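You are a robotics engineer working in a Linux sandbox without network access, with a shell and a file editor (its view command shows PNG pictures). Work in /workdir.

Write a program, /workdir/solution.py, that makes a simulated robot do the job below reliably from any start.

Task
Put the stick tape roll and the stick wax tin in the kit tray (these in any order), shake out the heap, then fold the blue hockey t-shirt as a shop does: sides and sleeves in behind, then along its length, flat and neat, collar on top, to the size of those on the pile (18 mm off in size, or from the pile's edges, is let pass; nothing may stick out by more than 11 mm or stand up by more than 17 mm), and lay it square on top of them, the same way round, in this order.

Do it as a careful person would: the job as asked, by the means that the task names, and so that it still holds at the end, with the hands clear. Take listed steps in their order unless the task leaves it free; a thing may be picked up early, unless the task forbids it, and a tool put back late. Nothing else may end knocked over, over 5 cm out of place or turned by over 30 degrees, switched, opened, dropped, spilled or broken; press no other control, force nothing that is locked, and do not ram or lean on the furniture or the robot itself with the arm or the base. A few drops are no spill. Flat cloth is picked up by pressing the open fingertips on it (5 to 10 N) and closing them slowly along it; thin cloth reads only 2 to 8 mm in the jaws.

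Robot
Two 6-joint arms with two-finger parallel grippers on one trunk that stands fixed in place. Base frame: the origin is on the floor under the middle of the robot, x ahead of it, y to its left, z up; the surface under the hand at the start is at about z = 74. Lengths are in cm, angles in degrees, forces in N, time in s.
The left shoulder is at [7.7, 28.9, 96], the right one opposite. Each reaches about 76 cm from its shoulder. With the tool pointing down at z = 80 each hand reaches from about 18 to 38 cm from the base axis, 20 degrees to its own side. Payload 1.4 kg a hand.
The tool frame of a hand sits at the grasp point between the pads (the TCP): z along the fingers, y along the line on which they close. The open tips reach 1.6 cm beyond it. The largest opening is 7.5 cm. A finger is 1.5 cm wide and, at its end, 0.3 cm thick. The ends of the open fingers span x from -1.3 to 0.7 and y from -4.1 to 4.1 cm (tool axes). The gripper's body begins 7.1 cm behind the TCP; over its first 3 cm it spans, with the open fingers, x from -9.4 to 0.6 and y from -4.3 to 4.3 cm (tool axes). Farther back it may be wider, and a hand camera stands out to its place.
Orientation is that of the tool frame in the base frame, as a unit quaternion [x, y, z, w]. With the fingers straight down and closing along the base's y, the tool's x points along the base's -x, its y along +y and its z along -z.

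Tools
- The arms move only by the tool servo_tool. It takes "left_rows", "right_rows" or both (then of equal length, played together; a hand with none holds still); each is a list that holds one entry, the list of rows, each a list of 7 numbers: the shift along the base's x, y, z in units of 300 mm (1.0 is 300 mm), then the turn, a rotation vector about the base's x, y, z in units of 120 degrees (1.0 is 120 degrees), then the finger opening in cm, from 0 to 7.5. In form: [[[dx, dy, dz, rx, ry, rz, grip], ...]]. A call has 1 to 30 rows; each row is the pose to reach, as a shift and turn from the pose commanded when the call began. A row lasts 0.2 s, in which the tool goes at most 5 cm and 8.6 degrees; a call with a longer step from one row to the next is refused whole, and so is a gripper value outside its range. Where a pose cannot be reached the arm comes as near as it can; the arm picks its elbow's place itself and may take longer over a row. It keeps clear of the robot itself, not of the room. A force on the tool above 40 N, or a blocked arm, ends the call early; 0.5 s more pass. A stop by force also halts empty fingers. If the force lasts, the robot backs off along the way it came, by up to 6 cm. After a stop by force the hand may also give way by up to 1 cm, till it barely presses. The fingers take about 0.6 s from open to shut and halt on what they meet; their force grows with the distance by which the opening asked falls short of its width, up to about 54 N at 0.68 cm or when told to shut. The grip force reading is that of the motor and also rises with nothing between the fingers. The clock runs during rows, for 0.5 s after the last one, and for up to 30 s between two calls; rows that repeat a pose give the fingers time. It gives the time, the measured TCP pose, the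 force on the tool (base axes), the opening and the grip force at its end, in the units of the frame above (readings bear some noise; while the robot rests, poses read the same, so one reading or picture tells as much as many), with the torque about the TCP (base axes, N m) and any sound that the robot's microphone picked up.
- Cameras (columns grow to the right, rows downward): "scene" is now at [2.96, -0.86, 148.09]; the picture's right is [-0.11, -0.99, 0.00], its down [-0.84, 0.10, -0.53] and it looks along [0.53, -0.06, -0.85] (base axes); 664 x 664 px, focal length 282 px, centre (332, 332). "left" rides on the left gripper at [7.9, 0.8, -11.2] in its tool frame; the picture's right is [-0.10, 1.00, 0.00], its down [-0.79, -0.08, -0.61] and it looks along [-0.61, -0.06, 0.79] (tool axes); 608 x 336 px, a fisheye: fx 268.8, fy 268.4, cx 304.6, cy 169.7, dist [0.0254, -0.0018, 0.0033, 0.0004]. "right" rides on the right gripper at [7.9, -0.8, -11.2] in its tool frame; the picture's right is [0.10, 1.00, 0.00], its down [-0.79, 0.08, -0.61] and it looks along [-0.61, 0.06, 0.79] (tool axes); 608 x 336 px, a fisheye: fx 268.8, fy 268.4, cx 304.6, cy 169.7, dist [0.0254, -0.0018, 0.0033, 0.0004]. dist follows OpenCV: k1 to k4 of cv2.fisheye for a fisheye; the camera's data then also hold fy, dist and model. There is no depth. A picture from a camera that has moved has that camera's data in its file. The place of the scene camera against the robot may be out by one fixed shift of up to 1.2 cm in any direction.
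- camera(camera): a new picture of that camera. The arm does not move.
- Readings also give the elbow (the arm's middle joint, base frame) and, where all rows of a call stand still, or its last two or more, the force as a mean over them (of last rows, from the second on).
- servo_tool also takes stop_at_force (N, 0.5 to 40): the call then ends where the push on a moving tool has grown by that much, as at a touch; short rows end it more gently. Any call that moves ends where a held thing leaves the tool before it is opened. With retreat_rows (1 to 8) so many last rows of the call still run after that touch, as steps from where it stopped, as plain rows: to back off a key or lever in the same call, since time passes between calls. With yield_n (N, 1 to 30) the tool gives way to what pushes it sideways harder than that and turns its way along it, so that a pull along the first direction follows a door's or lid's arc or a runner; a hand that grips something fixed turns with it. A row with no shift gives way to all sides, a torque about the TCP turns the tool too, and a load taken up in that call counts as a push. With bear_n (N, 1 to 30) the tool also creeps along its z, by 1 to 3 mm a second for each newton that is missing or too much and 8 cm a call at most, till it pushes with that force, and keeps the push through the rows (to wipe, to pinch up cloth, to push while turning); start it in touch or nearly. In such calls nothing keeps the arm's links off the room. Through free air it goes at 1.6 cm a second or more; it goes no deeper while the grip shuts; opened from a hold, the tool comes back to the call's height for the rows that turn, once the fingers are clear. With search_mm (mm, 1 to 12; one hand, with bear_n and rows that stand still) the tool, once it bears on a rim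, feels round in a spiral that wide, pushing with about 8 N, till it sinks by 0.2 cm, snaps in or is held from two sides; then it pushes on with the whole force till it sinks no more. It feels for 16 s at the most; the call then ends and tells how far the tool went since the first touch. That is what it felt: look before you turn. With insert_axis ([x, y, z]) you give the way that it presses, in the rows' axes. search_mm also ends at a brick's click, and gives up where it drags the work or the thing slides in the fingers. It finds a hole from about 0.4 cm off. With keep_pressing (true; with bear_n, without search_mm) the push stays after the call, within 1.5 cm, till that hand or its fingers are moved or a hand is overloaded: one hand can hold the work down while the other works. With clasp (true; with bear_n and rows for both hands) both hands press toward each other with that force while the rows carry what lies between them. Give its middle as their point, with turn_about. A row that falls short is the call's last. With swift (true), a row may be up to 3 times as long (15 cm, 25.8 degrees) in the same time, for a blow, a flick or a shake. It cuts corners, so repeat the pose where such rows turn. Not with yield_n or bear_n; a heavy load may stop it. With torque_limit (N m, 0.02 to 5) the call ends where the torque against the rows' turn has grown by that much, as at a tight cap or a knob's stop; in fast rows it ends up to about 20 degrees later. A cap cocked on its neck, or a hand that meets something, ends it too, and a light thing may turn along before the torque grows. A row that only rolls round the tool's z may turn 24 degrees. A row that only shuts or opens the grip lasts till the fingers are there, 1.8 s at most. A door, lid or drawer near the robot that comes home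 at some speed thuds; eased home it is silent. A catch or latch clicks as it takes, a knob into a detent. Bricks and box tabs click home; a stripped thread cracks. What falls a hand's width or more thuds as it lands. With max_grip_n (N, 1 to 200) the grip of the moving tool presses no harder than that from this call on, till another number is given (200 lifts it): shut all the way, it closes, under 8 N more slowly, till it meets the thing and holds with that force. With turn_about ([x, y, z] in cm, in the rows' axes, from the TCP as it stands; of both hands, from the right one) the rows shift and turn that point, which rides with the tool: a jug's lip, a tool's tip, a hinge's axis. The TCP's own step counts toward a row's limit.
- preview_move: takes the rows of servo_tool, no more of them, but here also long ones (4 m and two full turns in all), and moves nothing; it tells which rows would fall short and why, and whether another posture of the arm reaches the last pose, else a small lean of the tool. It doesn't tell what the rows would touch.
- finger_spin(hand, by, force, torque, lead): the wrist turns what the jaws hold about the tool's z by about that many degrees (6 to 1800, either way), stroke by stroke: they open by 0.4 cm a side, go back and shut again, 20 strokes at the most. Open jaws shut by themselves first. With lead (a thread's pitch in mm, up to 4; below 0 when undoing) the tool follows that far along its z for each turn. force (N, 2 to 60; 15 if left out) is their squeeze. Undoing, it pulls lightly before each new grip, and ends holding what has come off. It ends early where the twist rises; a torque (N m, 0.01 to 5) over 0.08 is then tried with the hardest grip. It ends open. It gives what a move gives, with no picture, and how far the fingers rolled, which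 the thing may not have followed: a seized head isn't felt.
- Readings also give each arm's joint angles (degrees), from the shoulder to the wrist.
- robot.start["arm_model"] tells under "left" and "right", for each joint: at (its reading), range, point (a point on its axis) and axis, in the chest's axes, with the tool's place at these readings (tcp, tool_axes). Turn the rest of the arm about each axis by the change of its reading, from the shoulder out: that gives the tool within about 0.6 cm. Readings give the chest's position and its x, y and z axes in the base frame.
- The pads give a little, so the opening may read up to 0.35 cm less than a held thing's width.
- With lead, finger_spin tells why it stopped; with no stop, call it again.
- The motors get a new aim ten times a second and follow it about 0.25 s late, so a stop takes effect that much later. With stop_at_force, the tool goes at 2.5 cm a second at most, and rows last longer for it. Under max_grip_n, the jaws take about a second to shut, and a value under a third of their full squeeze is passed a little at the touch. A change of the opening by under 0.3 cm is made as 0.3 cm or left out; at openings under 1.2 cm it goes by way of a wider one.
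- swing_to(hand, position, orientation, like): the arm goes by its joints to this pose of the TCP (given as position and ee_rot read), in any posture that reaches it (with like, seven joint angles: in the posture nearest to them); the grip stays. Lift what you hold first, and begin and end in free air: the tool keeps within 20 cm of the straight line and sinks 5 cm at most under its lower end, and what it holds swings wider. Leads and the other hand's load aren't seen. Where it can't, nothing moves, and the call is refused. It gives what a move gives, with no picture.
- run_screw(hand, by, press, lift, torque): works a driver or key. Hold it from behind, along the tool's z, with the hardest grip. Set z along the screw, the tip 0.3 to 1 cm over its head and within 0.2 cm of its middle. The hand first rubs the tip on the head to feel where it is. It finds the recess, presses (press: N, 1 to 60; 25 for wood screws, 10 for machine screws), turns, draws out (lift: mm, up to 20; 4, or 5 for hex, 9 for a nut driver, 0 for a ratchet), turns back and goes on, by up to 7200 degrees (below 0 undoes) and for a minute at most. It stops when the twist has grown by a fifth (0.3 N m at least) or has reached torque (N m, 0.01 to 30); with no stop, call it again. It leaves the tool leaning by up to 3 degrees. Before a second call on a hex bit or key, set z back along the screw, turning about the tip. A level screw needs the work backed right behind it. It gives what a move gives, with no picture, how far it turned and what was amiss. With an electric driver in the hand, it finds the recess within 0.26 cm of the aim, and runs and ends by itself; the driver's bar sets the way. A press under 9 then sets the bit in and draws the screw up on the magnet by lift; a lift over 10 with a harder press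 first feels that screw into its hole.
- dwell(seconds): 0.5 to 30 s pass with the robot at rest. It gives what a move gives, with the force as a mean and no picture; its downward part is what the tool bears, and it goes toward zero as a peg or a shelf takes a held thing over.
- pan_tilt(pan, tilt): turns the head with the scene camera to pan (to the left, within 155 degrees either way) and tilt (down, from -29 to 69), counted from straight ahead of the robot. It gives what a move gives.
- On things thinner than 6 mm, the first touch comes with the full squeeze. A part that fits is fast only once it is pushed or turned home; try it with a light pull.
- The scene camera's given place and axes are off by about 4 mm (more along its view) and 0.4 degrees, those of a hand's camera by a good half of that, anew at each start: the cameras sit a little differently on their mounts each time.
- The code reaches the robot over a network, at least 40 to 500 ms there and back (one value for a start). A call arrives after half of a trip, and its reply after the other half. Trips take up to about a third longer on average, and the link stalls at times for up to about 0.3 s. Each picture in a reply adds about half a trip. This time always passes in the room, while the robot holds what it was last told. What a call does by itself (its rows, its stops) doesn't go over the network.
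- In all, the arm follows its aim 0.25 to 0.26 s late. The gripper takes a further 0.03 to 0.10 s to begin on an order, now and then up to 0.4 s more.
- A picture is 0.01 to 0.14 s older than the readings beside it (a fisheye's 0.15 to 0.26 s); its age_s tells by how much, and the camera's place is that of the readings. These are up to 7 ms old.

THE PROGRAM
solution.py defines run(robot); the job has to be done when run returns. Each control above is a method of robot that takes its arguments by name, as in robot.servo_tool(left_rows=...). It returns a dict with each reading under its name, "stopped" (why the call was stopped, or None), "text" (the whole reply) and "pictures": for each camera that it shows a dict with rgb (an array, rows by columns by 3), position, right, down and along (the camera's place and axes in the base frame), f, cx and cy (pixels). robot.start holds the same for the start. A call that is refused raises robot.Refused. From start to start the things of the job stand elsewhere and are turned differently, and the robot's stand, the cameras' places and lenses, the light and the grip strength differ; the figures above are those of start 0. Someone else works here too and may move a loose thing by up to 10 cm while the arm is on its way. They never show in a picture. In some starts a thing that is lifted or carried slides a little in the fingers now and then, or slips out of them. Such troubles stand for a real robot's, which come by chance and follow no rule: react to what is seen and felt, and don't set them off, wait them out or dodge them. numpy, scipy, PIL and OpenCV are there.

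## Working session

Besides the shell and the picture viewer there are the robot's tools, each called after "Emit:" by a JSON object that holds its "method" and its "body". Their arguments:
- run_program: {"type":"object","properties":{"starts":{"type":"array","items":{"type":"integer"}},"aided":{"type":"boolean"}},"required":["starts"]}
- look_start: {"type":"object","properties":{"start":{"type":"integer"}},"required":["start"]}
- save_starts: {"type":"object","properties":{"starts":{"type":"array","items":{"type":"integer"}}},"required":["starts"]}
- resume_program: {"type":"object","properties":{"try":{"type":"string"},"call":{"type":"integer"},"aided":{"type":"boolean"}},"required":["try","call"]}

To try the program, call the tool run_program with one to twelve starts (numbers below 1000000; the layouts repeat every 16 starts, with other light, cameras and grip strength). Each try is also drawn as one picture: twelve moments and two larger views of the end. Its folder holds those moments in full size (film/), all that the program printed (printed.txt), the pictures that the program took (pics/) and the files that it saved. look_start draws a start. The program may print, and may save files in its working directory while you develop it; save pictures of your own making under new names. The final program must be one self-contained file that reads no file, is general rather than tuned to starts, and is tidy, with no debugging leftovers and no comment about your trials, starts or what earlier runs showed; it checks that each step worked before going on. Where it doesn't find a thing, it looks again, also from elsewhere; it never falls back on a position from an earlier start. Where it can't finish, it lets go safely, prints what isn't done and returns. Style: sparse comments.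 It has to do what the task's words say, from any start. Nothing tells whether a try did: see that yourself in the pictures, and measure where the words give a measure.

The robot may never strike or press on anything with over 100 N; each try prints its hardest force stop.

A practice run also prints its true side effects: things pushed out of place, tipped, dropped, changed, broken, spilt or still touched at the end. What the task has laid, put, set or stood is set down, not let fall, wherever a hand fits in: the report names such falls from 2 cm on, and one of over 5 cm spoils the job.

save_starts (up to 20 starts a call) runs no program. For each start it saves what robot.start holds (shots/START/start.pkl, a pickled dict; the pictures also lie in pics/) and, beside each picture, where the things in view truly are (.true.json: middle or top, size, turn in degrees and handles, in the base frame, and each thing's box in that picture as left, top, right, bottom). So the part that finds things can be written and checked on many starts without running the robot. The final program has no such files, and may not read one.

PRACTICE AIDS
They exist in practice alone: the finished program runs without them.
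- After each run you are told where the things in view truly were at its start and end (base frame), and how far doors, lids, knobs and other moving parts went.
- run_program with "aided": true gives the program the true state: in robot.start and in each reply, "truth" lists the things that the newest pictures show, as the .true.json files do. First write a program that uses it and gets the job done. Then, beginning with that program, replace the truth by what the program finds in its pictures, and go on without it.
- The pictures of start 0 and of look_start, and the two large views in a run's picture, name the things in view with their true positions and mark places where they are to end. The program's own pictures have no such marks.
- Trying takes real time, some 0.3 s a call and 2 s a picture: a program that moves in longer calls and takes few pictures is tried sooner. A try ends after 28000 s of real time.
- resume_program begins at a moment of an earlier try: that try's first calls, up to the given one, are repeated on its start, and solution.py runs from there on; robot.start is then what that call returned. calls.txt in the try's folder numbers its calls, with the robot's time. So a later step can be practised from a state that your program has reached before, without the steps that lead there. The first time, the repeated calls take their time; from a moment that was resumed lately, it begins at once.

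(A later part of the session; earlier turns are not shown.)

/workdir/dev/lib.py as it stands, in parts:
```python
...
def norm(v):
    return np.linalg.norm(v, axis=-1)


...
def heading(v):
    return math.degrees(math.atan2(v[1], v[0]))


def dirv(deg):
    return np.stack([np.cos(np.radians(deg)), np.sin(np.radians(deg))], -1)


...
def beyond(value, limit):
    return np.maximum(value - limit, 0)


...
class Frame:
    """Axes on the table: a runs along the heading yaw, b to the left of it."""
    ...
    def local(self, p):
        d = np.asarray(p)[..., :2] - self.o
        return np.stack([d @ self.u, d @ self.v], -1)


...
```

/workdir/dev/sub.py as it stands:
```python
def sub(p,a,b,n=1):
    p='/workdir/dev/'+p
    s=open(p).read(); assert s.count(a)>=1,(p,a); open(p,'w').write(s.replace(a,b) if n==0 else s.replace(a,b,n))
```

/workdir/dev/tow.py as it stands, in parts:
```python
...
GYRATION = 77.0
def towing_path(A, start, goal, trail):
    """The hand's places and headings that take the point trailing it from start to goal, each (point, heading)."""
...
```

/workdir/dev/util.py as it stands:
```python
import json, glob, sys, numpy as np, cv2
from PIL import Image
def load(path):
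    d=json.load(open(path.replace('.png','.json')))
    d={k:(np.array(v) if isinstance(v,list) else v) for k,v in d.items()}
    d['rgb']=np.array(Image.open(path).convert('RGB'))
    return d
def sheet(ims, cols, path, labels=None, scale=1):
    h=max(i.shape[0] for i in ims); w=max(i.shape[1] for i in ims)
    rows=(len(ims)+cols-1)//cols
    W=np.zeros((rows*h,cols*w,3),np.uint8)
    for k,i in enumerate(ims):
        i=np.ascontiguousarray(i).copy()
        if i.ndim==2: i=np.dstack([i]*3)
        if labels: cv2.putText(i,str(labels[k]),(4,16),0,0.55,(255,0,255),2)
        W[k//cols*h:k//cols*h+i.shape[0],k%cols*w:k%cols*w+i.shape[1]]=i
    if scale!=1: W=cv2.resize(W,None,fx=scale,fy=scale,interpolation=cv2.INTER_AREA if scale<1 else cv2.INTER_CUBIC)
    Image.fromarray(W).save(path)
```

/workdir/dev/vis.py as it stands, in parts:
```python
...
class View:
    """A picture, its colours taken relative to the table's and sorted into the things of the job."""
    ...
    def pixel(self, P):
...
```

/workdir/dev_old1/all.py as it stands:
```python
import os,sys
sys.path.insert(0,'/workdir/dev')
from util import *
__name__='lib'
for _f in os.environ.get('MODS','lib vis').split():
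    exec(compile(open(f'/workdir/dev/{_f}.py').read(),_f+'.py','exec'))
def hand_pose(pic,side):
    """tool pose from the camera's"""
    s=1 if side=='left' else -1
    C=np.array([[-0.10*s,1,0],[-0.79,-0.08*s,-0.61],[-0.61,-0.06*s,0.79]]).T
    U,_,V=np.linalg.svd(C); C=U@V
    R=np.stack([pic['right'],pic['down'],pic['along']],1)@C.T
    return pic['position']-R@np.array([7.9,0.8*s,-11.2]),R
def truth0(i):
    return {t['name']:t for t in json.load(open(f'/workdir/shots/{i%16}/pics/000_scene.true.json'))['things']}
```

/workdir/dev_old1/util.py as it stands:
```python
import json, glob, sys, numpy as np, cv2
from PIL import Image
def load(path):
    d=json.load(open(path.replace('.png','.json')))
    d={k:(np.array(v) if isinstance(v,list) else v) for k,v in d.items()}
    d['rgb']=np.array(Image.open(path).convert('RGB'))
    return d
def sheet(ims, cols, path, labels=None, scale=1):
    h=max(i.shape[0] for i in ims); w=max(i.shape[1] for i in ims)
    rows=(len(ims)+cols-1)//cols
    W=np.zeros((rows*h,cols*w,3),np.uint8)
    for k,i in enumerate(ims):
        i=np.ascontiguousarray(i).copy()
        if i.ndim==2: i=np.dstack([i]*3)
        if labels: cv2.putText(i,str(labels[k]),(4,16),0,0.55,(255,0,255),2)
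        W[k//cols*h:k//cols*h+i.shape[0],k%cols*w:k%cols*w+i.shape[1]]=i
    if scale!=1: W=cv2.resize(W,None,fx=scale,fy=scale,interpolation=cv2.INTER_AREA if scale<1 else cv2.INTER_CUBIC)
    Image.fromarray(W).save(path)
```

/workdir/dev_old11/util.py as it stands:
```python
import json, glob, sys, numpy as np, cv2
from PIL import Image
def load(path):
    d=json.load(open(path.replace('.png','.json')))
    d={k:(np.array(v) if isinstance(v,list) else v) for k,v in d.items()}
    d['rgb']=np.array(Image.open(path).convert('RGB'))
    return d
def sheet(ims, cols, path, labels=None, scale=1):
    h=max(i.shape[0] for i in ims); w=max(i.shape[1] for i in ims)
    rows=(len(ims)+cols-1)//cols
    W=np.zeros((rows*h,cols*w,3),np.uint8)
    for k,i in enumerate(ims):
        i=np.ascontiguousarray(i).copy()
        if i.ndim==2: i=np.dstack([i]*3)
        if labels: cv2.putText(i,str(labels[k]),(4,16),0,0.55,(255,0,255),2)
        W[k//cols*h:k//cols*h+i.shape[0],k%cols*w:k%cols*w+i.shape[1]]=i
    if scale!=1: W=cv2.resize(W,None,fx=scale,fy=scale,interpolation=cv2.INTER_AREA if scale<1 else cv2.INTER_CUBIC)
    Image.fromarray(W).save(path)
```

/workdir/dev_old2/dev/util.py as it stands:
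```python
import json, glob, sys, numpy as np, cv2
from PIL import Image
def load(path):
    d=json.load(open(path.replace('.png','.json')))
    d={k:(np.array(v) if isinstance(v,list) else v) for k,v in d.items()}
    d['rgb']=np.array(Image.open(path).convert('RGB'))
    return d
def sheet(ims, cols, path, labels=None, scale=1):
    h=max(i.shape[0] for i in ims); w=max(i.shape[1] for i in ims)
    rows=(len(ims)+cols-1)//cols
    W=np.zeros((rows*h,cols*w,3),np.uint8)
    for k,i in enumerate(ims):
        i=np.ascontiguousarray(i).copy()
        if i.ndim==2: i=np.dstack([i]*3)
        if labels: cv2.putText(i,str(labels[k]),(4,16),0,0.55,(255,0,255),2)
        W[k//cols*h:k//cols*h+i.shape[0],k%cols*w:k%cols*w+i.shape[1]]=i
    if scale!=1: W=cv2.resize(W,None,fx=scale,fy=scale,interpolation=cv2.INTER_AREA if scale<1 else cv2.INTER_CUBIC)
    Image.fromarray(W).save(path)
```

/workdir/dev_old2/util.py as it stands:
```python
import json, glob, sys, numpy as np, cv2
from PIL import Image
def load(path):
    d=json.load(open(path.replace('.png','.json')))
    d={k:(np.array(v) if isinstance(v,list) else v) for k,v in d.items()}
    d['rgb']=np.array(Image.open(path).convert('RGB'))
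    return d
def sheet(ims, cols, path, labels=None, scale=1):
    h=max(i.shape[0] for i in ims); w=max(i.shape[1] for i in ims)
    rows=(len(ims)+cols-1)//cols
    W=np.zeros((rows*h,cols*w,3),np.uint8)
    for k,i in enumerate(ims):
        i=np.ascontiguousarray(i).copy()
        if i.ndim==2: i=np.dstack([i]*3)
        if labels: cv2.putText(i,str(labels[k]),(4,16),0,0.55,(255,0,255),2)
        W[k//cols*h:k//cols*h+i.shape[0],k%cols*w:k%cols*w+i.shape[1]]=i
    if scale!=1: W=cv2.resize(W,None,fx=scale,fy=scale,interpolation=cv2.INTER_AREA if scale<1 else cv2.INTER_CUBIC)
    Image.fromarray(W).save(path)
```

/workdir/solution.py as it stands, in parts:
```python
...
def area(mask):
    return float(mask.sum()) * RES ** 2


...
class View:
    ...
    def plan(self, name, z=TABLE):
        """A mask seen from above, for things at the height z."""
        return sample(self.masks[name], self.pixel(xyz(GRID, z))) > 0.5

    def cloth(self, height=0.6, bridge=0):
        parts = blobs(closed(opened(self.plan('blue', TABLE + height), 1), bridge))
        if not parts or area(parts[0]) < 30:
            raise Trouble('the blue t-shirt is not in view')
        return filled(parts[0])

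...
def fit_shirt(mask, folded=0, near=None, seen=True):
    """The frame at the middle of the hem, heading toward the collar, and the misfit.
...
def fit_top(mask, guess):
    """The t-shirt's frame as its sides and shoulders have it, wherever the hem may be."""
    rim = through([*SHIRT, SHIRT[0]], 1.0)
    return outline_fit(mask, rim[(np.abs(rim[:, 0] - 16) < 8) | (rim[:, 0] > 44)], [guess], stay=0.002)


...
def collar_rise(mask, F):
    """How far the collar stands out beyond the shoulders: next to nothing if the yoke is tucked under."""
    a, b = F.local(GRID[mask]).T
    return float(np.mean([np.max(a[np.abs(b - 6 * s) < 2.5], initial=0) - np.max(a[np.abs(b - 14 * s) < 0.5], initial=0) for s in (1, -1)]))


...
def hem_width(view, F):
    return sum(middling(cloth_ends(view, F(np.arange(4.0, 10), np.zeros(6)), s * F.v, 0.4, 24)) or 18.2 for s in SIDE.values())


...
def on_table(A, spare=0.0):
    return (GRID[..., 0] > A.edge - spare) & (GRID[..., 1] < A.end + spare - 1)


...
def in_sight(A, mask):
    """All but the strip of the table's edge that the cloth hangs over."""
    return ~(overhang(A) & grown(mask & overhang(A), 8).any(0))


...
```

View /workdir/v/a.png

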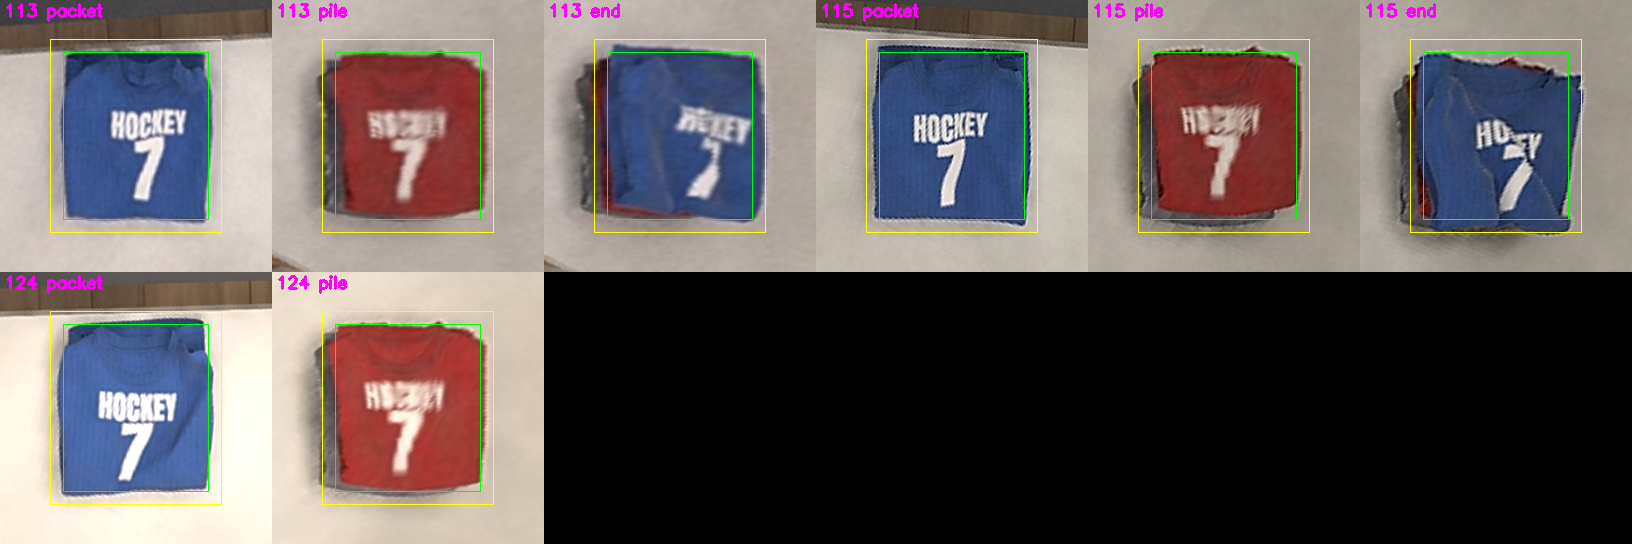

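```bash
cd /workdir/dev; cat tow.py; for s in 113 115; do echo == $s; sed -n '/MARK measure_packet/,$p' ../runs/030_start$s/log.txt | cut -c1-190 | head -50; done; ls ../runs/030_start115/tags | tail -24 | tr '\n' ' '
```

```text
# ---------------------------------------------------------------- onto the pile

STACKED = object()
GYRATION = 77.0


def towing_path(A, start, goal, trail):
    """The hand's places and headings that take the point trailing it from start to goal, each (point, heading)."""
    t = np.linspace(0, 1, 41)
    distance = norm(goal[0] - start[0])

    def roll(q):
        headings = np.interp(t, np.linspace(0, 1, 9), [start[1], *q[1:], goal[1]])
        steps = dirv((headings[1:] + headings[:-1]) / 2) * q[0] / 40
        points = start[0] + np.r_[[[0, 0]], np.cumsum(steps, 0)]
        return points + trail * dirv(headings), headings, points

    def residuals(q):
        hand, headings, points = roll(q)
        late = 1 + 2 * np.clip(1.5 - (1 - t[1:]) * distance / 16, 0, 1)
        return np.r_[2.5 * (points[-1] - goal[0]), 2 * beyond(stretch_to('right', hand), 70), 0.15 * (q[0] - distance),
                     0.06 * late * np.diff(headings), beyond(min(A.edge + 8, start[0][0]), points[:, 0])]

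    most = 2.2 * distance
    bearing = goal[1] + np.clip(wrap(heading(goal[0] - start[0]) - goal[1]), -most, most)
    guess = np.interp(np.arange(1, 8), (0, 3, 5, 8), (start[1], bearing, bearing, goal[1]))
    bounds = ([0] + 7 * [min(start[1], goal[1]) - 1 - most], [1.6 * distance + 5] + 7 * [max(start[1], goal[1]) + 1 + most])
    return roll(least_squares(residuals, [distance + 0.01, *guess], bounds=bounds, xtol=1e-3, ftol=1e-3).x)


def drape(A, points):
    return PILE_TOP * np.clip(1.15 - distance_to_box(A.pile, PILE, points) / 8, 0, 1)


def take_fold(A, view, F, held):
    """Pinches all layers at the point held of the packet's fold."""
    mask = view.cloth(1.2 + float(drape(A, F(*held))))
    pinch(A, 'right', F(*held), F.yaw + 90, -0.3 * dirv(F.yaw + heading(held)), mask, 4.6, 1.2, 0.3, slack=20)


def measure_packet(A, view, mask, F):
    A.park('right', angle=85)
    view = A.scene()
    A.pile = find_pile(view) or A.pile
    mask = view.packet()
    F, length, sides = oblong(GRID[mask], F.yaw)
    A.packet = (Frame(F(length / 2, 0), F.yaw), np.array([length, np.median(np.diff(sides))]))
    facts(A, 'packet'); log('PACKET', F.o, F.yaw, A.packet[1], 'print', print_area(view, mask, 2.0), 'pile', A.pile.o, A.pile.yaw, '\n', sides.T)  # DEV
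    return stack(A, view, mask, A.packet[0])


def stack(A, view, mask, F):
    """Tows the folded t-shirt by a corner at its fold, so that it swings round and comes to lie on the pile."""
    pile, size = A.pile, A.packet[1]
    goal = Frame(pile(0.5, 0), pile.yaw + 1.6)
    held = (1.7, 3.0) - size / 2
    reach, slant = norm(held), heading(held)
    trail = reach + GYRATION / reach

    def trailing(P, lead=0.0):
        return P(*held) - trail * dirv(P.yaw + slant - lead), P.yaw + slant - lead

    def cost(back):
        P = Frame(F(-back, 0), F.yaw)
        hand, headings, _ = towing_path(A, trailing(P), trailing(goal, 1.0), trail)
        swept = [box_corners(Frame(p - reach * dirv(a), a - slant), size, [0]) for p, a in zip(hand[:20], headings)]
        hit = beyond(2.0, distance_to_box(A.tray, TRAY, np.concatenate(swept)).min()) if A.tray else 0
        return strain('right', P(*held), 0, P.yaw + slant) + 6 * hit + 0.2 * back + 6 * (back > 0) + crowding((A.tray, pile), P(*held), 8)

    back = min((0, *range(6, 40, 4)), key=cost) if abs(wrap(F.yaw - 180)) < 40 else 0
    log('back', back, [round(cost(b)) for b in (0, *range(6, 40, 4))])  # DEV
    if back:
        A.packet = None
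        slide(A, F(-2, 0), F(-2 - back, 0))
        return F
    take_fold(A, view, F, held)
    twist = wrap(yaw_of(A.cmd['right'][1]) - F.yaw - slant)

    def ground(points):
        return np.maximum(drape(A, points), A.felt_tip('right')[2] - TABLE - 1.2 - 0.4 * norm(points - F(*held)))

    for _ in range(10):
        hand, headings, points = towing_path(A, trailing(F), trailing(goal, 1.0), trail)
        left = np.r_[np.cumsum(norm(np.diff(hand, axis=0))[::-1])[::-1], 0]
        stop = next((d for d in (40, 27, 19, 13, 8, 4) if d < left[0] - 3), 0)
        n = max(int((left >= stop).sum()), 2)
        hand += A.tip('right')[:2] - hand[0]
        hand = base_of('right') + (hand - base_of('right')) * np.minimum(1, 71 / stretch_to('right', hand))[:, None]
        lift = np.clip(np.maximum((14 - distance_to_box(pile, PILE, hand)) / 9, (stretch_to('right', hand) - 56) / 10), 0, 1)
        z = TABLE + A.floor['right'] + 1.8 + lift * np.interp(left, (3, 14), (PILE_TOP, 5.5))
        way = through(np.c_[hand, z, headings / 20][:n], 3.0)
        A.play({'right': [(*tip_pose('right', p[:3], facing_within('right', p, 20 * p[3] + twist), 3), 0) for p in way]})
        check_hold(A, ['right'])
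        F = guess = Frame(points[n - 1] + (trail - reach) * dirv(headings[n - 1]), headings[n - 1] - slant)
        seen, cover = fit_packet(A.scene(), guess, size, ground)
        trust = (1.0 if stop > 30 else 0.65) * (cover > 0.6 and abs(seen.yaw - guess.yaw) < 35)
        F = Frame(guess.o + trust * (seen.o - guess.o), guess.yaw + trust * (seen.yaw - guess.yaw))
        A.packet = (F, size)
        facts(A, 'tow'); state(A, 'right', 'tow'); log('TOW', stop, 'guess', goal.local(guess.o), guess.yaw - goal.yaw, 'seen', goal.local(seen.o), seen.yaw - goal.yaw, 'cover', cover)  # DEV
        if not stop:
            break
    for _ in range(2):
        along, across = Frame(F.o, F.yaw + slant).local(goal.o)
        share = (trail - reach) / trail
        swing = (across * share + math.radians(goal.yaw - F.yaw) * trail * 0.35) / (share ** 2 + 0.35)
        shift = Frame((0, 0), F.yaw + slant)(np.clip(along, 0, 3.0), 0.8 * swing)
        if norm(shift) < 0.6 or cover < 0.6:
            break
        nudge(A, {'right': xyz(shift * min(1, 4 / norm(shift)), 0)})
        F, cover = fit_packet(A.scene(), F, size, ground)
        log('TRIM', shift, 'seen', goal.local(F.o), F.yaw - goal.yaw, 'cover', cover)  # DEV
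    let_go(A, {'right': (0, 0)}, 3.5)
    A.park('right', angle=85)
    return F


def check_stack(A, view, mask, F):
    corners = [box_corners(G, A.packet[1], [0]) for G in (F, Frame(A.pile.o, A.pile.yaw + 1.6))]
    error = np.abs(A.pile.local(corners[0]) - A.pile.local(corners[1])).max()
    facts(A, 'end'); log('END', A.pile.local(F.o), F.yaw - A.pile.yaw - 1.6, 'error', error)  # DEV
    r = radial('right', A.pile.o); side_view(A, A.pile.o, [r], 19, 4.0, 'pile'); side_view(A, A.pile.o, [r - 70, r - 60, r - 50, r - 40], 19, 4.0, 'pile2')  # DEV
    if error > 2.0:
        print(f'Not done: the t-shirt lies about {error:.1f} cm off the edges of the pile.')
    if np.abs(A.packet[1] - PILE).max() > 2.0:
        print('Not done: the t-shirt is folded to {:.1f} by {:.1f} cm, not to the size of the pile.'.format(*A.packet[1]))
    return STACKED
== 113
MARK measure_packet 173
  PTS packet t=290 hR(24.2,-11.3,75.8) hL(25.1,-3.8,75.4) sL(31.0,-10.3,75.4) sR(35.7,-7.2,74.6) nk(25.1,-3.6,76.2) top 78.4
PACKET [47.4 -5.7] 176.08 [23.3 20.3] print 62.44 pile [ 44.8 -71.9] 25.71 
 [[ -9.6  -9.9 -10.  -10.1 -10.5 -10.6 -10.4 -10.3  -9.6]
 [  9.7   9.9  10.   10.2  10.4  10.5  10.4  10.   10. ]]
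back 0 [0, 7, 9, 22, 46, 82, 131, 194, 269, 359]
  outline right at [46.2  1.5] was [-1.4 -1.3] now [-0.3 -0.3] misfit 0.83 pitch 6.0 yaw 86.08
  outline right at [46.2  1.5] was [-0.3 -0.3] now [-0.7 -1. ] misfit 0.68 pitch 8.0 yaw 86.08
touch    t=302.8 real=2410 right tip [46.2  1.4 74.8] cmd [46.2  1.4 74.8] F [-1.0, -0.2, 5.5] w 4.55 gf 0.2 
    miss [-0.7 -0.7] along, across [-0.8  0.6]
  outline right at [46.2  1.5] was [-0.7 -0.9] now [-0.5 -0.8] misfit 0.85 pitch 8.0 yaw 86.08
touch    t=306.2 real=2474 right tip [45.6  0.5 74.7] cmd [45.6  0.6 74.7] F [-0.2, 1.7, 7.8] w 4.55 gf 0.6 
    miss [0.2 0.2] along, across [ 0.2 -0.2]
shut     t=313.9 real=2625 right tip [45.6  0.6 74.8] cmd [45.6  0.6 74.8] F [0.7, 1.0, 6.4] w 0.75 gf 14.5 
wait     t=315.2 real=2652 right tip [45.6  0.6 74.8] cmd [45.6  0.6 74.8] F [0.1, -0.1, 6.5] w 0.75 gf 14.8 
wait     t=316.4 real=2678 right tip [45.8  0.7 74.9] cmd [45.6  0.6 75.3] F [-0.1, -0.4, 2.9] w 0.73 gf 13.5 
wait     t=317.7 real=2701 right tip [45.7  0.8 75.1] cmd [45.6  0.6 75.8] F [0.5, -0.1, 1.3] w 0.73 gf 12.4 
closed   t=317.7 real=2701 right tip [45.7  0.8 75.1] cmd [45.6  0.6 75.8] F [0.5, -0.1, 1.3] w 0.73 gf 12.4 
  PTS tow t=323 hR(52.5,-23.7,75.9) hL(59.3,-27.0,75.5) sL(51.5,-30.6,75.4) sR(52.5,-36.1,74.5) nk(60.8,-27.6,75.4) top 79.5
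tow      t=323.4 real=2817 right tip [ 57.  -47.6  77.1] cmd [ 56.9 -48.1  77.9] F [-0.8, 1.1, -0.1] w 0.66 gf 9.5 
TOW 40 guess [24.2 28.2] 44.55 seen [24.9 27.1] 39.74 cover 0.91
  PTS tow t=326 hR(57.7,-38.0,75.9) hL(63.1,-43.3,75.5) sL(54.6,-44.3,75.4) sR(53.9,-49.8,74.5) nk(64.4,-44.3,75.4) top 83.3
tow      t=325.9 real=2862 right tip [ 54.6 -60.2  80.9] cmd [ 54.6 -60.2  80.9] F [4.4, -3.0, -0.8] w 0.66 gf 10.4 
TOW 27 guess [19.7 16.1] 26.95 seen [19.  14.3] 20.58 cover 0.83
  PTS tow t=328 hR(59.4,-44.2,75.8) hL(63.5,-50.7,75.5) sL(55.1,-49.6,75.4) sR(53.1,-54.8,74.5) nk(64.6,-52.1,75.4) top 84.5
tow      t=328.0 real=2908 right tip [ 51.4 -65.2  82.1] cmd [ 50.9 -65.2  81.8] F [0.5, -0.8, -0.6] w 0.66 gf 9.6 
TOW 19 guess [15.2 11.1] 14.04 seen [16.2 10.2] 11.54 cover 0.77
  PTS tow t=330 hR(58.9,-49.6,75.8) hL(61.6,-57.0,75.5) sL(53.7,-54.2,75.9) sR(51.3,-58.4,77.5) nk(62.2,-58.6,75.4) top 84.8
tow      t=330.1 real=2958 right tip [ 47.  -69.8  82.3] cmd [ 46.5 -69.7  81.7] F [-2.8, 2.6, -0.1] w 0.66 gf 10.2 
TOW 13 guess [11.1  7.3] 4.03 seen [11.1  7.2] 2.91 cover 0.73
  PTS tow t=332 hR(57.6,-53.5,75.7) hL(59.4,-60.9,75.5) sL(51.9,-57.7,78.1) sR(49.1,-61.8,78.7) nk(59.4,-62.8,75.4) top 83.6
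tow      t=332.1 real=2999 right tip [ 43.7 -73.2  81.2] cmd [ 43.5 -73.7  81.1] F [2.8, -1.8, -0.1] w 0.66 gf 10.2 
TOW 8 guess [7.  4.5] 0.39 seen [8.2 5.1] -1.99 cover 0.77
  PTS tow t=334 hR(55.0,-57.1,77.9) hL(57.1,-64.5,77.7) sL(49.1,-61.7,79.8) sR(46.1,-66.0,78.7) nk(57.3,-66.5,78.2) top 83.6
tow      t=333.9 real=3042 right tip [ 40.8 -77.4  81.1] cmd [ 40.5 -77.8  80.6] F [-2.5, 4.6, 0.0] w 0.66 gf 10.2 
TOW 4 guess [3.4 2.3] -3.14 seen [2.6 3.5] -1.89 cover 0.84
  PTS tow t=336 hR(52.9,-58.4,79.6) hL(56.6,-65.1,78.2) sL(48.1,-64.2,79.5) sR(46.1,-69.0,78.7) nk(57.2,-67.1,78.3) top 83.5
tow      t=336.1 real=3097 right tip [ 43.3 -81.3  80.9] cmd [ 43.  -81.8  80.5] F [-0.3, 0.3, 0.6] w 0.66 gf 9.5 
TOW 4 guess [1.8 0.3] 9.38 seen [1.8 0.7] 9.38 cover 0.86
  PTS tow t=338 hR(52.3,-59.5,80.0) hL(56.4,-65.7,78.8) sL(47.9,-65.4,79.5) sR(46.1,-70.4,78.7) nk(57.2,-67.7,78.8) top 83.6
tow      t=337.9 real=3135 right tip [ 44.  -82.8  80.7] cmd [ 43.5 -83.2  80.6] F [0.3, -1.0, 1.0] w 0.66 gf 9.5 
TOW 4 guess [ 1.2 -0.5] 11.84 seen [ 1.2 -0.5] 11.09 cover 0.84
  PTS tow t=340 hR(53.3,-61.9,80.0) hL(56.3,-69.1,79.3) sL(48.0,-67.0,79.5) sR(45.3,-71.5,78.7) nk(56.8,-71.2,79.3) top 83.0
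tow      t=339.8 real=3172 right tip [ 40.3 -82.8  80.6] cmd [ 39.6 -82.4  80.4] F [-0.4, -0.7, -0.9] w 0.66 gf 10.2 
TOW 0 guess [-0.1  0.1] -1.0 seen [ 0.2 -1.3] 3.69 cover 0.86
TRIM [-0.7  0.3] seen [-0.3 -1.2] 1.3 cover 0.84
TRIM [-0.6  0.3] seen [-0.6 -1. ] 1.42 cover 0.82
  PTS look t=350 hR(53.5,-62.3,79.9) hL(56.0,-69.9,79.2) sL(47.9,-67.1,79.5) sR(45.0,-71.4,78.7) nk(56.3,-72.0,79.3) top 82.2
PACKET AT [ 45.3 -72.1] 23.54 0.8
MARK check_stack 214
== 115
MARK measure_packet 186
  PTS packet t=306 hR(25.1,-6.7,75.1) hL(25.9,2.8,75.2) sL(36.0,-3.3,75.0) sR(40.5,-0.3,74.5) nk(25.8,-1.0,74.6) top 78.3
PACKET [48.1  1.5] 184.16 [24.1 21.6] print 57.5 pile [ 49. -67.] 3.47 
 [[-10.5 -10.7 -10.9 -11.  -11.  -10.9 -10.8 -10.7 -10.7]
 [ 10.6  10.6  10.7  10.8  11.1  11.2  11.   10.6  10.5]]
back 0 [0, 13, 31, 60, 101, 154, 221, 301, 395, 503]
  outline right at [45.8  9.1] was [-0.7 -0.2] now [-0.1  0.3] misfit 0.72 pitch 29.0 yaw 94.16
  outline right at [45.8  9.1] was [-0.   0.1] now [-0.9  1.3] misfit 0.56 pitch 29.0 yaw 94.16
touch    t=318.7 real=2805 right tip [45.9  8.7 74.9] cmd [45.9  8.6 74.9] F [-2.5, -3.6, 6.7] w 4.61 gf 0.4 
    miss [-0.9  1.5] along, across [1.6 0.8]
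  outline right at [45.8  9.1] was [-0.9  1. ] now [-0.9 -0.7] misfit 0.65 pitch 29.0 yaw 94.16
touch    t=322.1 real=2869 right tip [44.7 10.6 74.8] cmd [44.7 10.6 74.8] F [0.9, -0.7, 11.0] w 4.61 gf 0.1 
    miss [ 0.2 -1.9] along, across [-1.9 -0.1]
shut     t=330.4 real=3044 right tip [44.9 11.  74.9] cmd [44.9 11.  74.8] F [-5.0, -4.0, 7.1] w 0.75 gf 20.1 
wait     t=331.6 real=3066 right tip [44.9 11.  74.9] cmd [44.9 11.  74.8] F [-2.9, -3.3, 7.0] w 0.75 gf 20.0 
wait     t=332.9 real=3090 right tip [44.9 11.1 75. ] cmd [44.9 11.  75.3] F [-1.8, -1.5, 5.1] w 0.75 gf 19.9 
wait     t=334.1 real=3113 right tip [44.9 11.  75.2] cmd [44.9 11.  75.8] F [3.1, 2.9, 2.1] w 0.75 gf 19.8 
closed   t=334.1 real=3113 right tip [44.9 11.  75.2] cmd [44.9 11.  75.8] F [3.1, 2.9, 2.1] w 0.75 gf 19.8 
  PTS tow t=340 hR(60.4,-24.2,75.1) hL(68.7,-30.1,75.4) sL(58.3,-35.3,74.9) sR(58.8,-40.7,74.6) nk(65.4,-28.3,74.6) top 81.2
tow      t=340.1 real=3236 right tip [ 66.1 -48.3  78.9] cmd [ 66.1 -48.3  78.9] F [0.5, -1.6, 0.3] w 0.7 gf 16.9 
TOW 40 guess [16.2 28.1] 67.29 seen [13.4 28.7] 58.11 cover 0.85
  PTS tow t=342 hR(61.3,-26.7,75.1) hL(69.8,-32.2,75.4) sL(59.6,-37.8,74.9) sR(60.4,-43.2,74.6) nk(66.4,-30.5,74.6) top 83.1
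tow      t=341.8 real=3262 right tip [ 67.5 -49.9  81. ] cmd [ 67.6 -49.7  81.2] F [0.3, 0.7, -1.7] w 0.7 gf 16.9 
TOW 40 guess [14. 27.] 61.57 seen [14.8 26.2] 61.88 cover 0.84
  PTS tow t=344 hR(68.1,-38.8,75.1) hL(74.2,-46.8,75.4) sL(62.9,-48.5,74.9) sR(61.9,-53.8,74.9) nk(71.6,-44.1,74.6) top 85.1
tow      t=344.1 real=3303 right tip [ 66.2 -60.9  83.2] cmd [ 65.4 -60.5  81.9] F [-0.4, 0.4, 0.4] w 0.7 gf 17.0 
TOW 27 guess [14.6 15.8] 48.97 seen [16.2 14.5] 42.28 cover 0.77
  PTS tow t=346 hR(69.9,-43.0,75.1) hL(73.1,-52.6,75.4) sL(62.4,-50.5,75.1) sR(60.4,-55.1,76.1) nk(71.5,-49.2,74.6) top 84.5
tow      t=346.2 real=3348 right tip [ 60.5 -64.7  82.3] cmd [ 60.  -64.4  81.9] F [4.7, -2.7, -0.9] w 0.7 gf 16.8 
TOW 19 guess [12.9 10.7] 30.63 seen [14.8 12.1] 30.51 cover 0.72
  PTS tow t=348 hR(69.7,-50.1,75.1) hL(69.4,-60.3,75.4) sL(60.6,-54.5,77.2) sR(57.3,-57.7,79.4) nk(68.8,-56.7,74.6) top 84.6
tow      t=348.1 real=3395 right tip [ 53.7 -68.5  82.2] cmd [ 53.1 -68.3  81.8] F [3.5, -2.7, -0.6] w 0.7 gf 16.0 
TOW 13 guess [9.7 6.8] 16.62 seen [12.1  8.1] 15.24 cover 0.67
  PTS tow t=350 hR(67.0,-55.1,75.1) hL(65.2,-64.8,75.8) sL(56.8,-57.1,79.5) sR(52.9,-60.7,79.9) nk(64.0,-61.5,75.8) top 85.1
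tow      t=350.0 real=3441 right tip [ 47.8 -71.1  82.2] cmd [ 47.  -70.8  81.2] F [-3.9, 4.0, 0.2] w 0.68 gf 16.1 
TOW 8 guess [6.6 4.2] 5.73 seen [7.8 4.8] 7.6 cover 0.74
  PTS tow t=352 hR(63.5,-57.7,76.8) hL(62.2,-66.9,79.3) sL(53.2,-59.7,79.5) sR(48.9,-63.0,79.3) nk(61.4,-63.7,78.9) top 84.3
tow      t=351.7 real=3482 right tip [ 43.3 -73.   81.5] cmd [ 42.4 -72.7  80.7] F [0.7, -0.8, 0.1] w 0.68 gf 16.2 
TOW 4 guess [3.5 2.1] 1.02 seen [3.6 3.2] 4.27 cover 0.79
  PTS tow t=354 hR(61.8,-58.2,78.8) hL(61.0,-67.5,79.3) sL(51.0,-61.6,79.2) sR(47.0,-65.2,79.0) nk(59.8,-64.5,78.7) top 84.0
tow      t=353.8 real=3528 right tip [ 42.7 -76.   81.1] cmd [ 42.4 -76.3  80.7] F [-1.6, 2.9, -0.6] w 0.68 gf 16.5 
TOW 4 guess [2.2 0.3] 10.0 seen [1.9 1.8] 4.25 cover 0.79
  PTS tow t=356 hR(60.4,-59.0,79.2) hL(60.5,-68.4,79.3) sL(50.0,-63.3,79.2) sR(46.4,-67.2,78.8) nk(59.0,-65.5,78.7) top 83.9
tow      t=355.5 real=3562 right tip [ 43.1 -78.4  81.4] cmd [ 42.7 -78.7  80.7] F [-2.3, 4.3, 0.2] w 0.68 gf 15.8 
TOW 4 guess [ 1.3 -0.3] 11.36 seen [0.8 0.2] 10.92 cover 0.83
  PTS tow t=358 hR(59.8,-60.8,79.3) hL(58.9,-70.5,79.3) sL(49.4,-64.3,79.2) sR(45.5,-67.9,78.9) nk(57.8,-67.3,78.7) top 83.7
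tow      t=357.7 real=3605 right tip [ 40.  -77.1  80.9] cmd [ 39.3 -76.7  80.5] F [3.0, -4.6, -0.2] w 0.68 gf 16.4 
TOW 0 guess [-0.4  0.3] -1.0 seen [-0.5 -0.8] 6.0 cover 0.85
TRIM [-0.5  0.5] seen [-0.6 -0.8] 5.74 cover 0.82
TRIM [-0.9  0.8] seen [-1.  -0.5] 3.55 cover 0.76
0340_tow_scene.json 0340_tow_scene.png 0341_tow_scene.json 0341_tow_scene.png 0344_tow_scene.json 0344_tow_scene.png 0346_tow_scene.json 0346_tow_scene.png 0348_tow_scene.json 0348_tow_scene.png 0350_tow_scene.json 0350_tow_scene.png 0351_tow_scene.json 0351_tow_scene.png 0353_tow_scene.json 0353_tow_scene.png 0355_tow_scene.json 0355_tow_scene.png 0357_tow_scene.json 0357_tow_scene.png 0367_end_scene.json 0367_end_scene.png 0367_look_scene.json 0367_look_scene.png 
```

```bash
cd /workdir/dev; cat > /tmp/q2.py <<'E'
import sys
exec(open('/workdir/dev/all.py').read())
from util import *
ims=[];labs=[]
for s,c in (('115',(52,-60)),('113',(48,-64))):
    d=f'/workdir/runs/030_start{s}/tags/'
    fs=sorted(glob.glob(d+'*tow_scene.png'))[-8:]+sorted(glob.glob(d+'*end_scene.png'))
    fs=fs[:1]+fs[2:]
    for f in fs:
        p=load(f); v=View(p)
        a=np.arange(27,-27,-0.14); A_,B_=np.meshgrid(a,a,indexing='ij')
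        uv=v.pixel(np.c_[c[0]+A_.ravel(),c[1]+B_.ravel(),np.full(A_.size,79.0)]).astype(np.float32).reshape(len(a),len(a),2)
        ims.append(cv2.remap(p['rgb'],uv[...,0],uv[...,1],cv2.INTER_CUBIC)); labs.append(s+' '+f.split('/')[-1][:8])
sheet(ims,4,'/workdir/v/a.png',labs)
E
timeout 60 python3 /tmp/q2.py; cd ../runs; grep -E "^(END|TRIM|TOW [04] )" 02[5-9]*/log.txt | sed 's/log.txt://; s/  */ /g' | cut -c1-120 | head -70
```

```text
028_start36/TOW 0 guess [ 0.5 -0.6] -3.5 seen [-1.6 0.4] 1.62 cover 0.76
028_start36/END [-0.5 0.7] -0.38 error 0.81 tug 0.68 [-10.1 7.8] [-0.1 -0.2]
028_start44/TOW 0 guess [ 0.5 -0.7] -3.5 seen [1.4 0.6] -2.38 cover 0.79
028_start44/TRIM [-0.5 -1.4] seen [0.3 0.4] -5.06 cover 0.83
028_start44/TRIM [ 0.7 -1.1] seen [-0.3 -0.1] -2.56 cover 0.81
028_start44/END [-0.4 -0.1] -0.5 error 0.5 tug 0.35 [-10.5 -2.6] [ 0.1 -0.1]
028_start71/TOW 0 guess [ 0.4 -0.6] -3.5 seen [ 2.9 -1.2] -8.5 cover 0.81
028_start71/TRIM [-2. -0.6] seen [ 1.4 -2.1] -6.44 cover 0.72
028_start71/END [-1.4 -1.7] -8.81 error 3.81 tug 2.88 [-10.2 -7.5] [ 1.5 -1.6]
028_start71/END [-1.8 -2.3] -7.06 error 4.02 tug 3.27 [-10.2 -7.5] [ 1.2 -1.1]
028_start71/END [-2.2 -2.3] -7.69 error 4.18 tug 3.32 [-10.2 -7.5] [ 1.3 -1.3]
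028_start71/END [-2. -3.2] -6.25 error 4.69 tug 4.08 [-10.2 -7.5] [ 0.9 -0.7]
029_start23/TOW 4 guess [1.7 1.8] -11.48 seen [1.4 2. ] -7.42 cover 0.82
029_start23/TOW 0 guess [ 0. -0.1] -1.0 seen [-0.4 1.1] 0.75 cover 0.82
029_start23/END [-1.2 1.4] -2.05 error 1.8
029_start35/TOW 4 guess [ 0.7 -0.6] 11.74 seen [ 0.5 -1.2] 20.49 cover 0.74
029_start35/TOW 0 guess [-0.9 0.3] -1.0 seen [-2.1 -1.1] 9.75 cover 0.69
029_start35/TRIM [-0.6 0.5] seen [-2.7 -0.5] 5.24 cover 0.67
029_start35/END [-2.9 -0.4] 4.55 error 3.82
029_start47/TOW 4 guess [3.4 2.3] -0.81 seen [3.7 3.4] 0.63 cover 0.78
029_start47/TOW 4 guess [2.6 1.1] 7.09 seen [3.1 2.3] 5.71 cover 0.77
029_start47/TOW 4 guess [1.9 0. ] 10.56 seen [2.3 0.8] 5.12 cover 0.72
029_start47/TOW 0 guess [ 0.1 -0.2] -1.0 seen [ 1.4 -1.8] 2.12 cover 0.77
029_start47/TRIM [-0.9 0.7] seen [ 1.5 -1.9] 3.22 cover 0.78
029_start47/TRIM [-1.6 1.2] seen [ 0.4 -1.3] -3.78 cover 0.73
029_start47/END [ 0.9 -1.4] -1.59 error 1.7
029_start57/TOW 4 guess [1.7 1.8] -11.71 seen [1.2 2.2] -9.4 cover 0.79
029_start57/TOW 0 guess [ 0. -0.] -1.0 seen [-0.8 1.3] -3.5 cover 0.82
029_start57/TRIM [ 0.5 -0.9] seen [-0.8 0.6] -0.75 cover 0.81
029_start57/TRIM [ 0.4 -0.6] seen [-0.8 0.5] 0.5 cover 0.81
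029_start57/END [-1.1 0.7] -0.63 error 1.19
```

View /workdir/v/a.png

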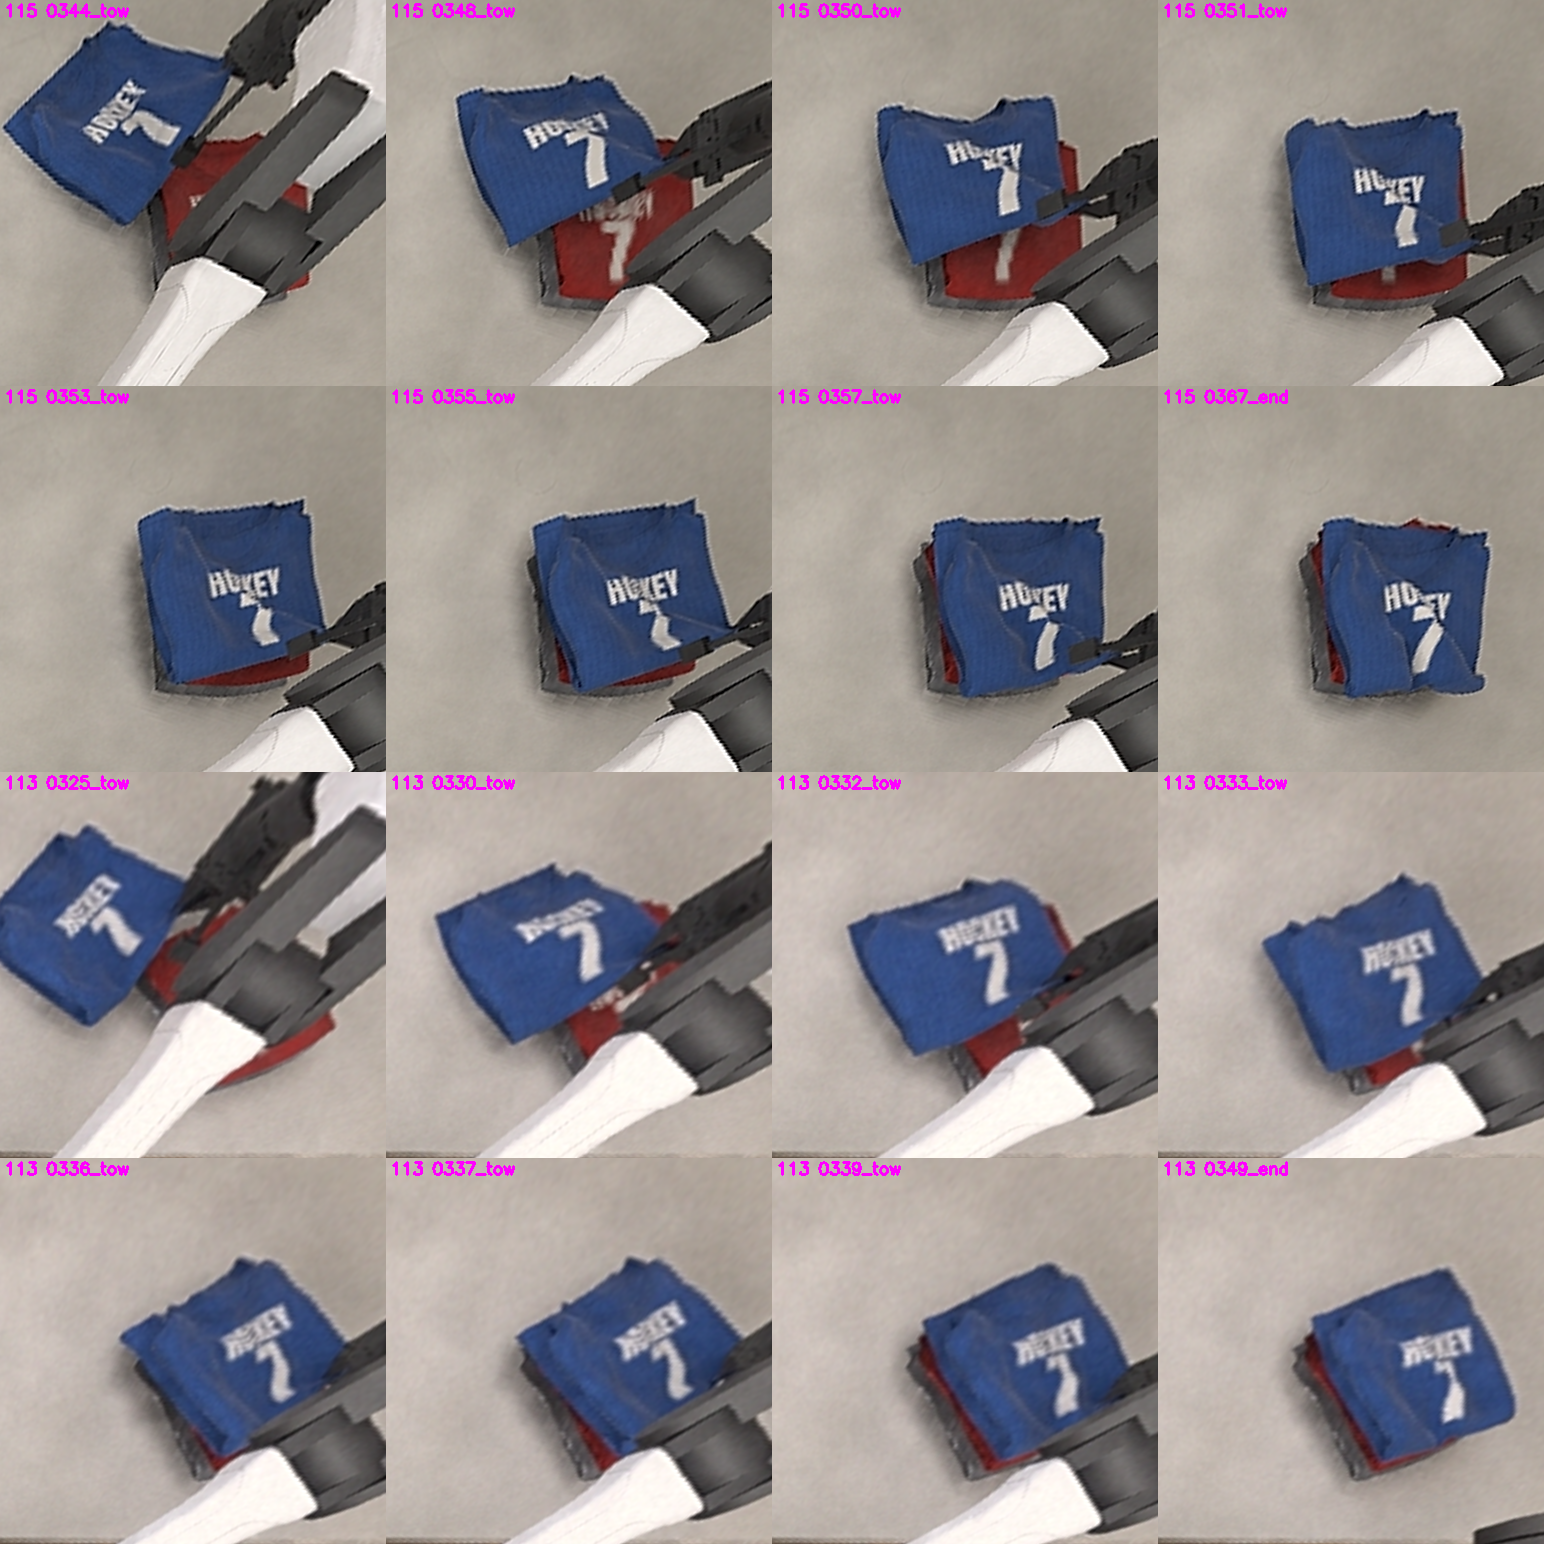

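```bash
cd /workdir/dev; cp tow.py /tmp/tow_030.py; python3 - <<'E'
from sub import sub
sub('tow.py',"    most = 2.2 * distance\n","    most = 2.2 * beyond(distance, 4)\n")
sub('tow.py','''    for _ in range(10):
        hand, headings, points''','''    stop = math.inf
    while stop:
        hand, headings, points''')
sub('tow.py',"if d < left[0] - 3), 0)","if d < min(left[0] - 3, stop)), 0)")
sub('tow.py','''        if not stop:
            break
''','')
sub('tow.py',"if norm(shift) < 0.6 or cover","if norm(shift) < 0.8 or cover")
E
grep -n "def beyond" -A3 lib.py; cat lib.py vis.py things.py moves.py fold.py heap.py tow.py main.py > all.py; cat > /tmp/q3.py <<'E'
exec(open('/workdir/dev/all.py').read())
class A: edge=24
size=np.array([23.6,20.8]); held=(1.7,3.0)-size/2; reach,slant=norm(held),heading(held); trail=reach+GYRATION/reach
def trailing(P,lead=0.0): return P(*held)-trail*dirv(P.yaw+slant-lead),P.yaw+slant-lead
for pile,start in ((Frame((49,-67),3.5),Frame((36,0.6),184)),(Frame((44.8,-71.9),25.7),Frame((35.8,-4.9),176))):
  goal=Frame(pile(0.5,0),pile.yaw+1.6)
  for bias in ((0,0),(0.6,1.1),(-0.6,-1.0)):
    F=start; stop=math.inf; out=[]
    while stop:
        hand,headings,points=towing_path(A,trailing(F),trailing(goal,1.0),trail)
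        left=np.r_[np.cumsum(norm(np.diff(hand,axis=0))[::-1])[::-1],0]
        stop=next((d for d in (40,27,19,13,8,4) if d<min(left[0]-3,stop)),0)
        n=max(int((left>=stop).sum()),2)
        g=Frame(points[n-1]+(trail-reach)*dirv(headings[n-1]),headings[n-1]-slant)
        out.append(f"{stop}:{goal.local(g.o).round(1)} {g.yaw-goal.yaw:.0f}({(headings[:n]-slant-goal.yaw).min():.0f}..{(headings[:n]-slant-goal.yaw).max():.0f})")
        F=Frame(g.o+0.65*(goal(*bias)-goal.o),g.yaw)
    print(bias,' '.join(out))
E
timeout 100 python3 /tmp/q3.py
```

```text
49:def beyond(value, limit):
50-    return np.maximum(value - limit, 0)
51-
52-
(0, 0) 40:[16.5 28. ] 68(68..179) 27:[15.7 15.9] 47(47..68) 19:[12.7 10.4] 32(32..47) 13:[9.3 6.2] 22(22..32) 8:[6.  3.1] 14(14..22) 4:[3.2 1.3] 7(7..14) 0:[ 0.1 -0.2] -1(-1..7)
(0.6, 1.1) 40:[16.5 28. ] 68(68..179) 27:[16.2 16.3] 47(47..68) 19:[13.  10.6] 31(31..47) 13:[9.5 6.5] 20(20..31) 8:[6.  3.3] 13(13..20) 4:[2.9 0.9] 8(8..13) 0:[ 0.  -0.1] -1(-1..9)
(-0.6, -1.0) 40:[16.5 28. ] 68(68..179) 27:[15.7 16.4] 49(49..68) 19:[12.4 10.2] 34(34..49) 13:[9.1 5.9] 23(23..34) 8:[5.9 3. ] 15(15..23) 4:[3.3 1.3] 6(6..15) 0:[ 0.2 -0.3] -1(-2..6)
(0, 0) 40:[24.1 28.4] 43(43..149) 27:[19.6 16.8] 30(30..43) 19:[14.9 11.4] 18(18..30) 13:[10.4  7.2] 11(11..18) 8:[6.7 4.2] 7(7..11) 4:[3.5 1.9] 3(3..7) 0:[ 0.1 -0.2] -1(-1..3)
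(0.6, 1.1) 40:[24.1 28.4] 43(43..149) 27:[19.4 16.4] 28(28..43) 19:[14.6 11.1] 17(17..28) 13:[10.2  7.1] 11(11..17) 8:[6.5 4. ] 8(8..11) 4:[3.2 1.3] 6(6..9) 0:[ 0.  -0.1] -1(-1..8)
(-0.6, -1.0) 40:[24.1 28.4] 43(43..149) 27:[19.2 16.4] 30(30..43) 19:[14.6 11.2] 18(18..30) 13:[10.6  7.2] 11(11..18) 8:[6.7 4.1] 5(5..11) 4:[3.4 2. ] -1(-1..5) 0:[ 0.3 -0.5] -1(-2..-1)
```

```bash
cd /workdir/dev; sed -i 's/^PATIENCE = .*/PATIENCE = 3300.0/' lib.py; ./final.sh; cd ..; grep -nE "DEV|log\(|OPT|facts\(|open\(|truth" solution.py | head; timeout 75 python3 -u dev/mock.py 7 2>&1 | tail -25
```

```text
unused __call__
unused run
2072 lines; longest 143
749:    return float(cv2.GaussianBlur(np.log(sample(view.colour[..., 2], uv) + 0.01), (0, 0), 2)[zone].std())
839:        shade = np.where(sample(view.masks['blue'] & view.masks['seen'], uv) > 0.9, np.log(sample(view.colour[..., 2], uv) + 0.01), np.nan)
Traceback (most recent call last):
  File "/workdir/dev/mock.py", line 133, in <module>
    if _main=='__main__':
       ^^^^^
NameError: name '_main' is not defined. Did you mean: 'chain'?
```

```bash
cd /workdir/dev; cat > /tmp/q4.py <<'E'
exec(open('/workdir/solution.py').read())
from util import *
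import types
for f,edge in (('/workdir/runs/030_start117/pics/299_scene.png',28.5),):
    v=View(load(f)); A=types.SimpleNamespace(edge=edge,end=60,tray=None,pile=None)
    m=v.cloth(0.4); F,_=fit_shirt(m,seen=in_sight(A,m)); B,_=fit_top(m,F)
    print(hem_width(A,v,B), area(v.plan('blue')&on_table(A)), collar_rise(m,B))
E
cp /tmp/q4.py ./q4.py; timeout 60 python3 q4.py; rm q4.py; grep -n "on_table" ../solution.py | head -4
```

```text
33.900000000000034 1651.875 2.8658359203559804
896:def on_table(A, spare=0.0):
982:    near = on_table(A, 0.5) & (norm(GRID - p) < 18)
994:        seen = find_tray(A.scene(), on_table(A), A.tray)
997:        A.tray = look_for(A, lambda view: find_tray(view, on_table(A))) or A.tray
```

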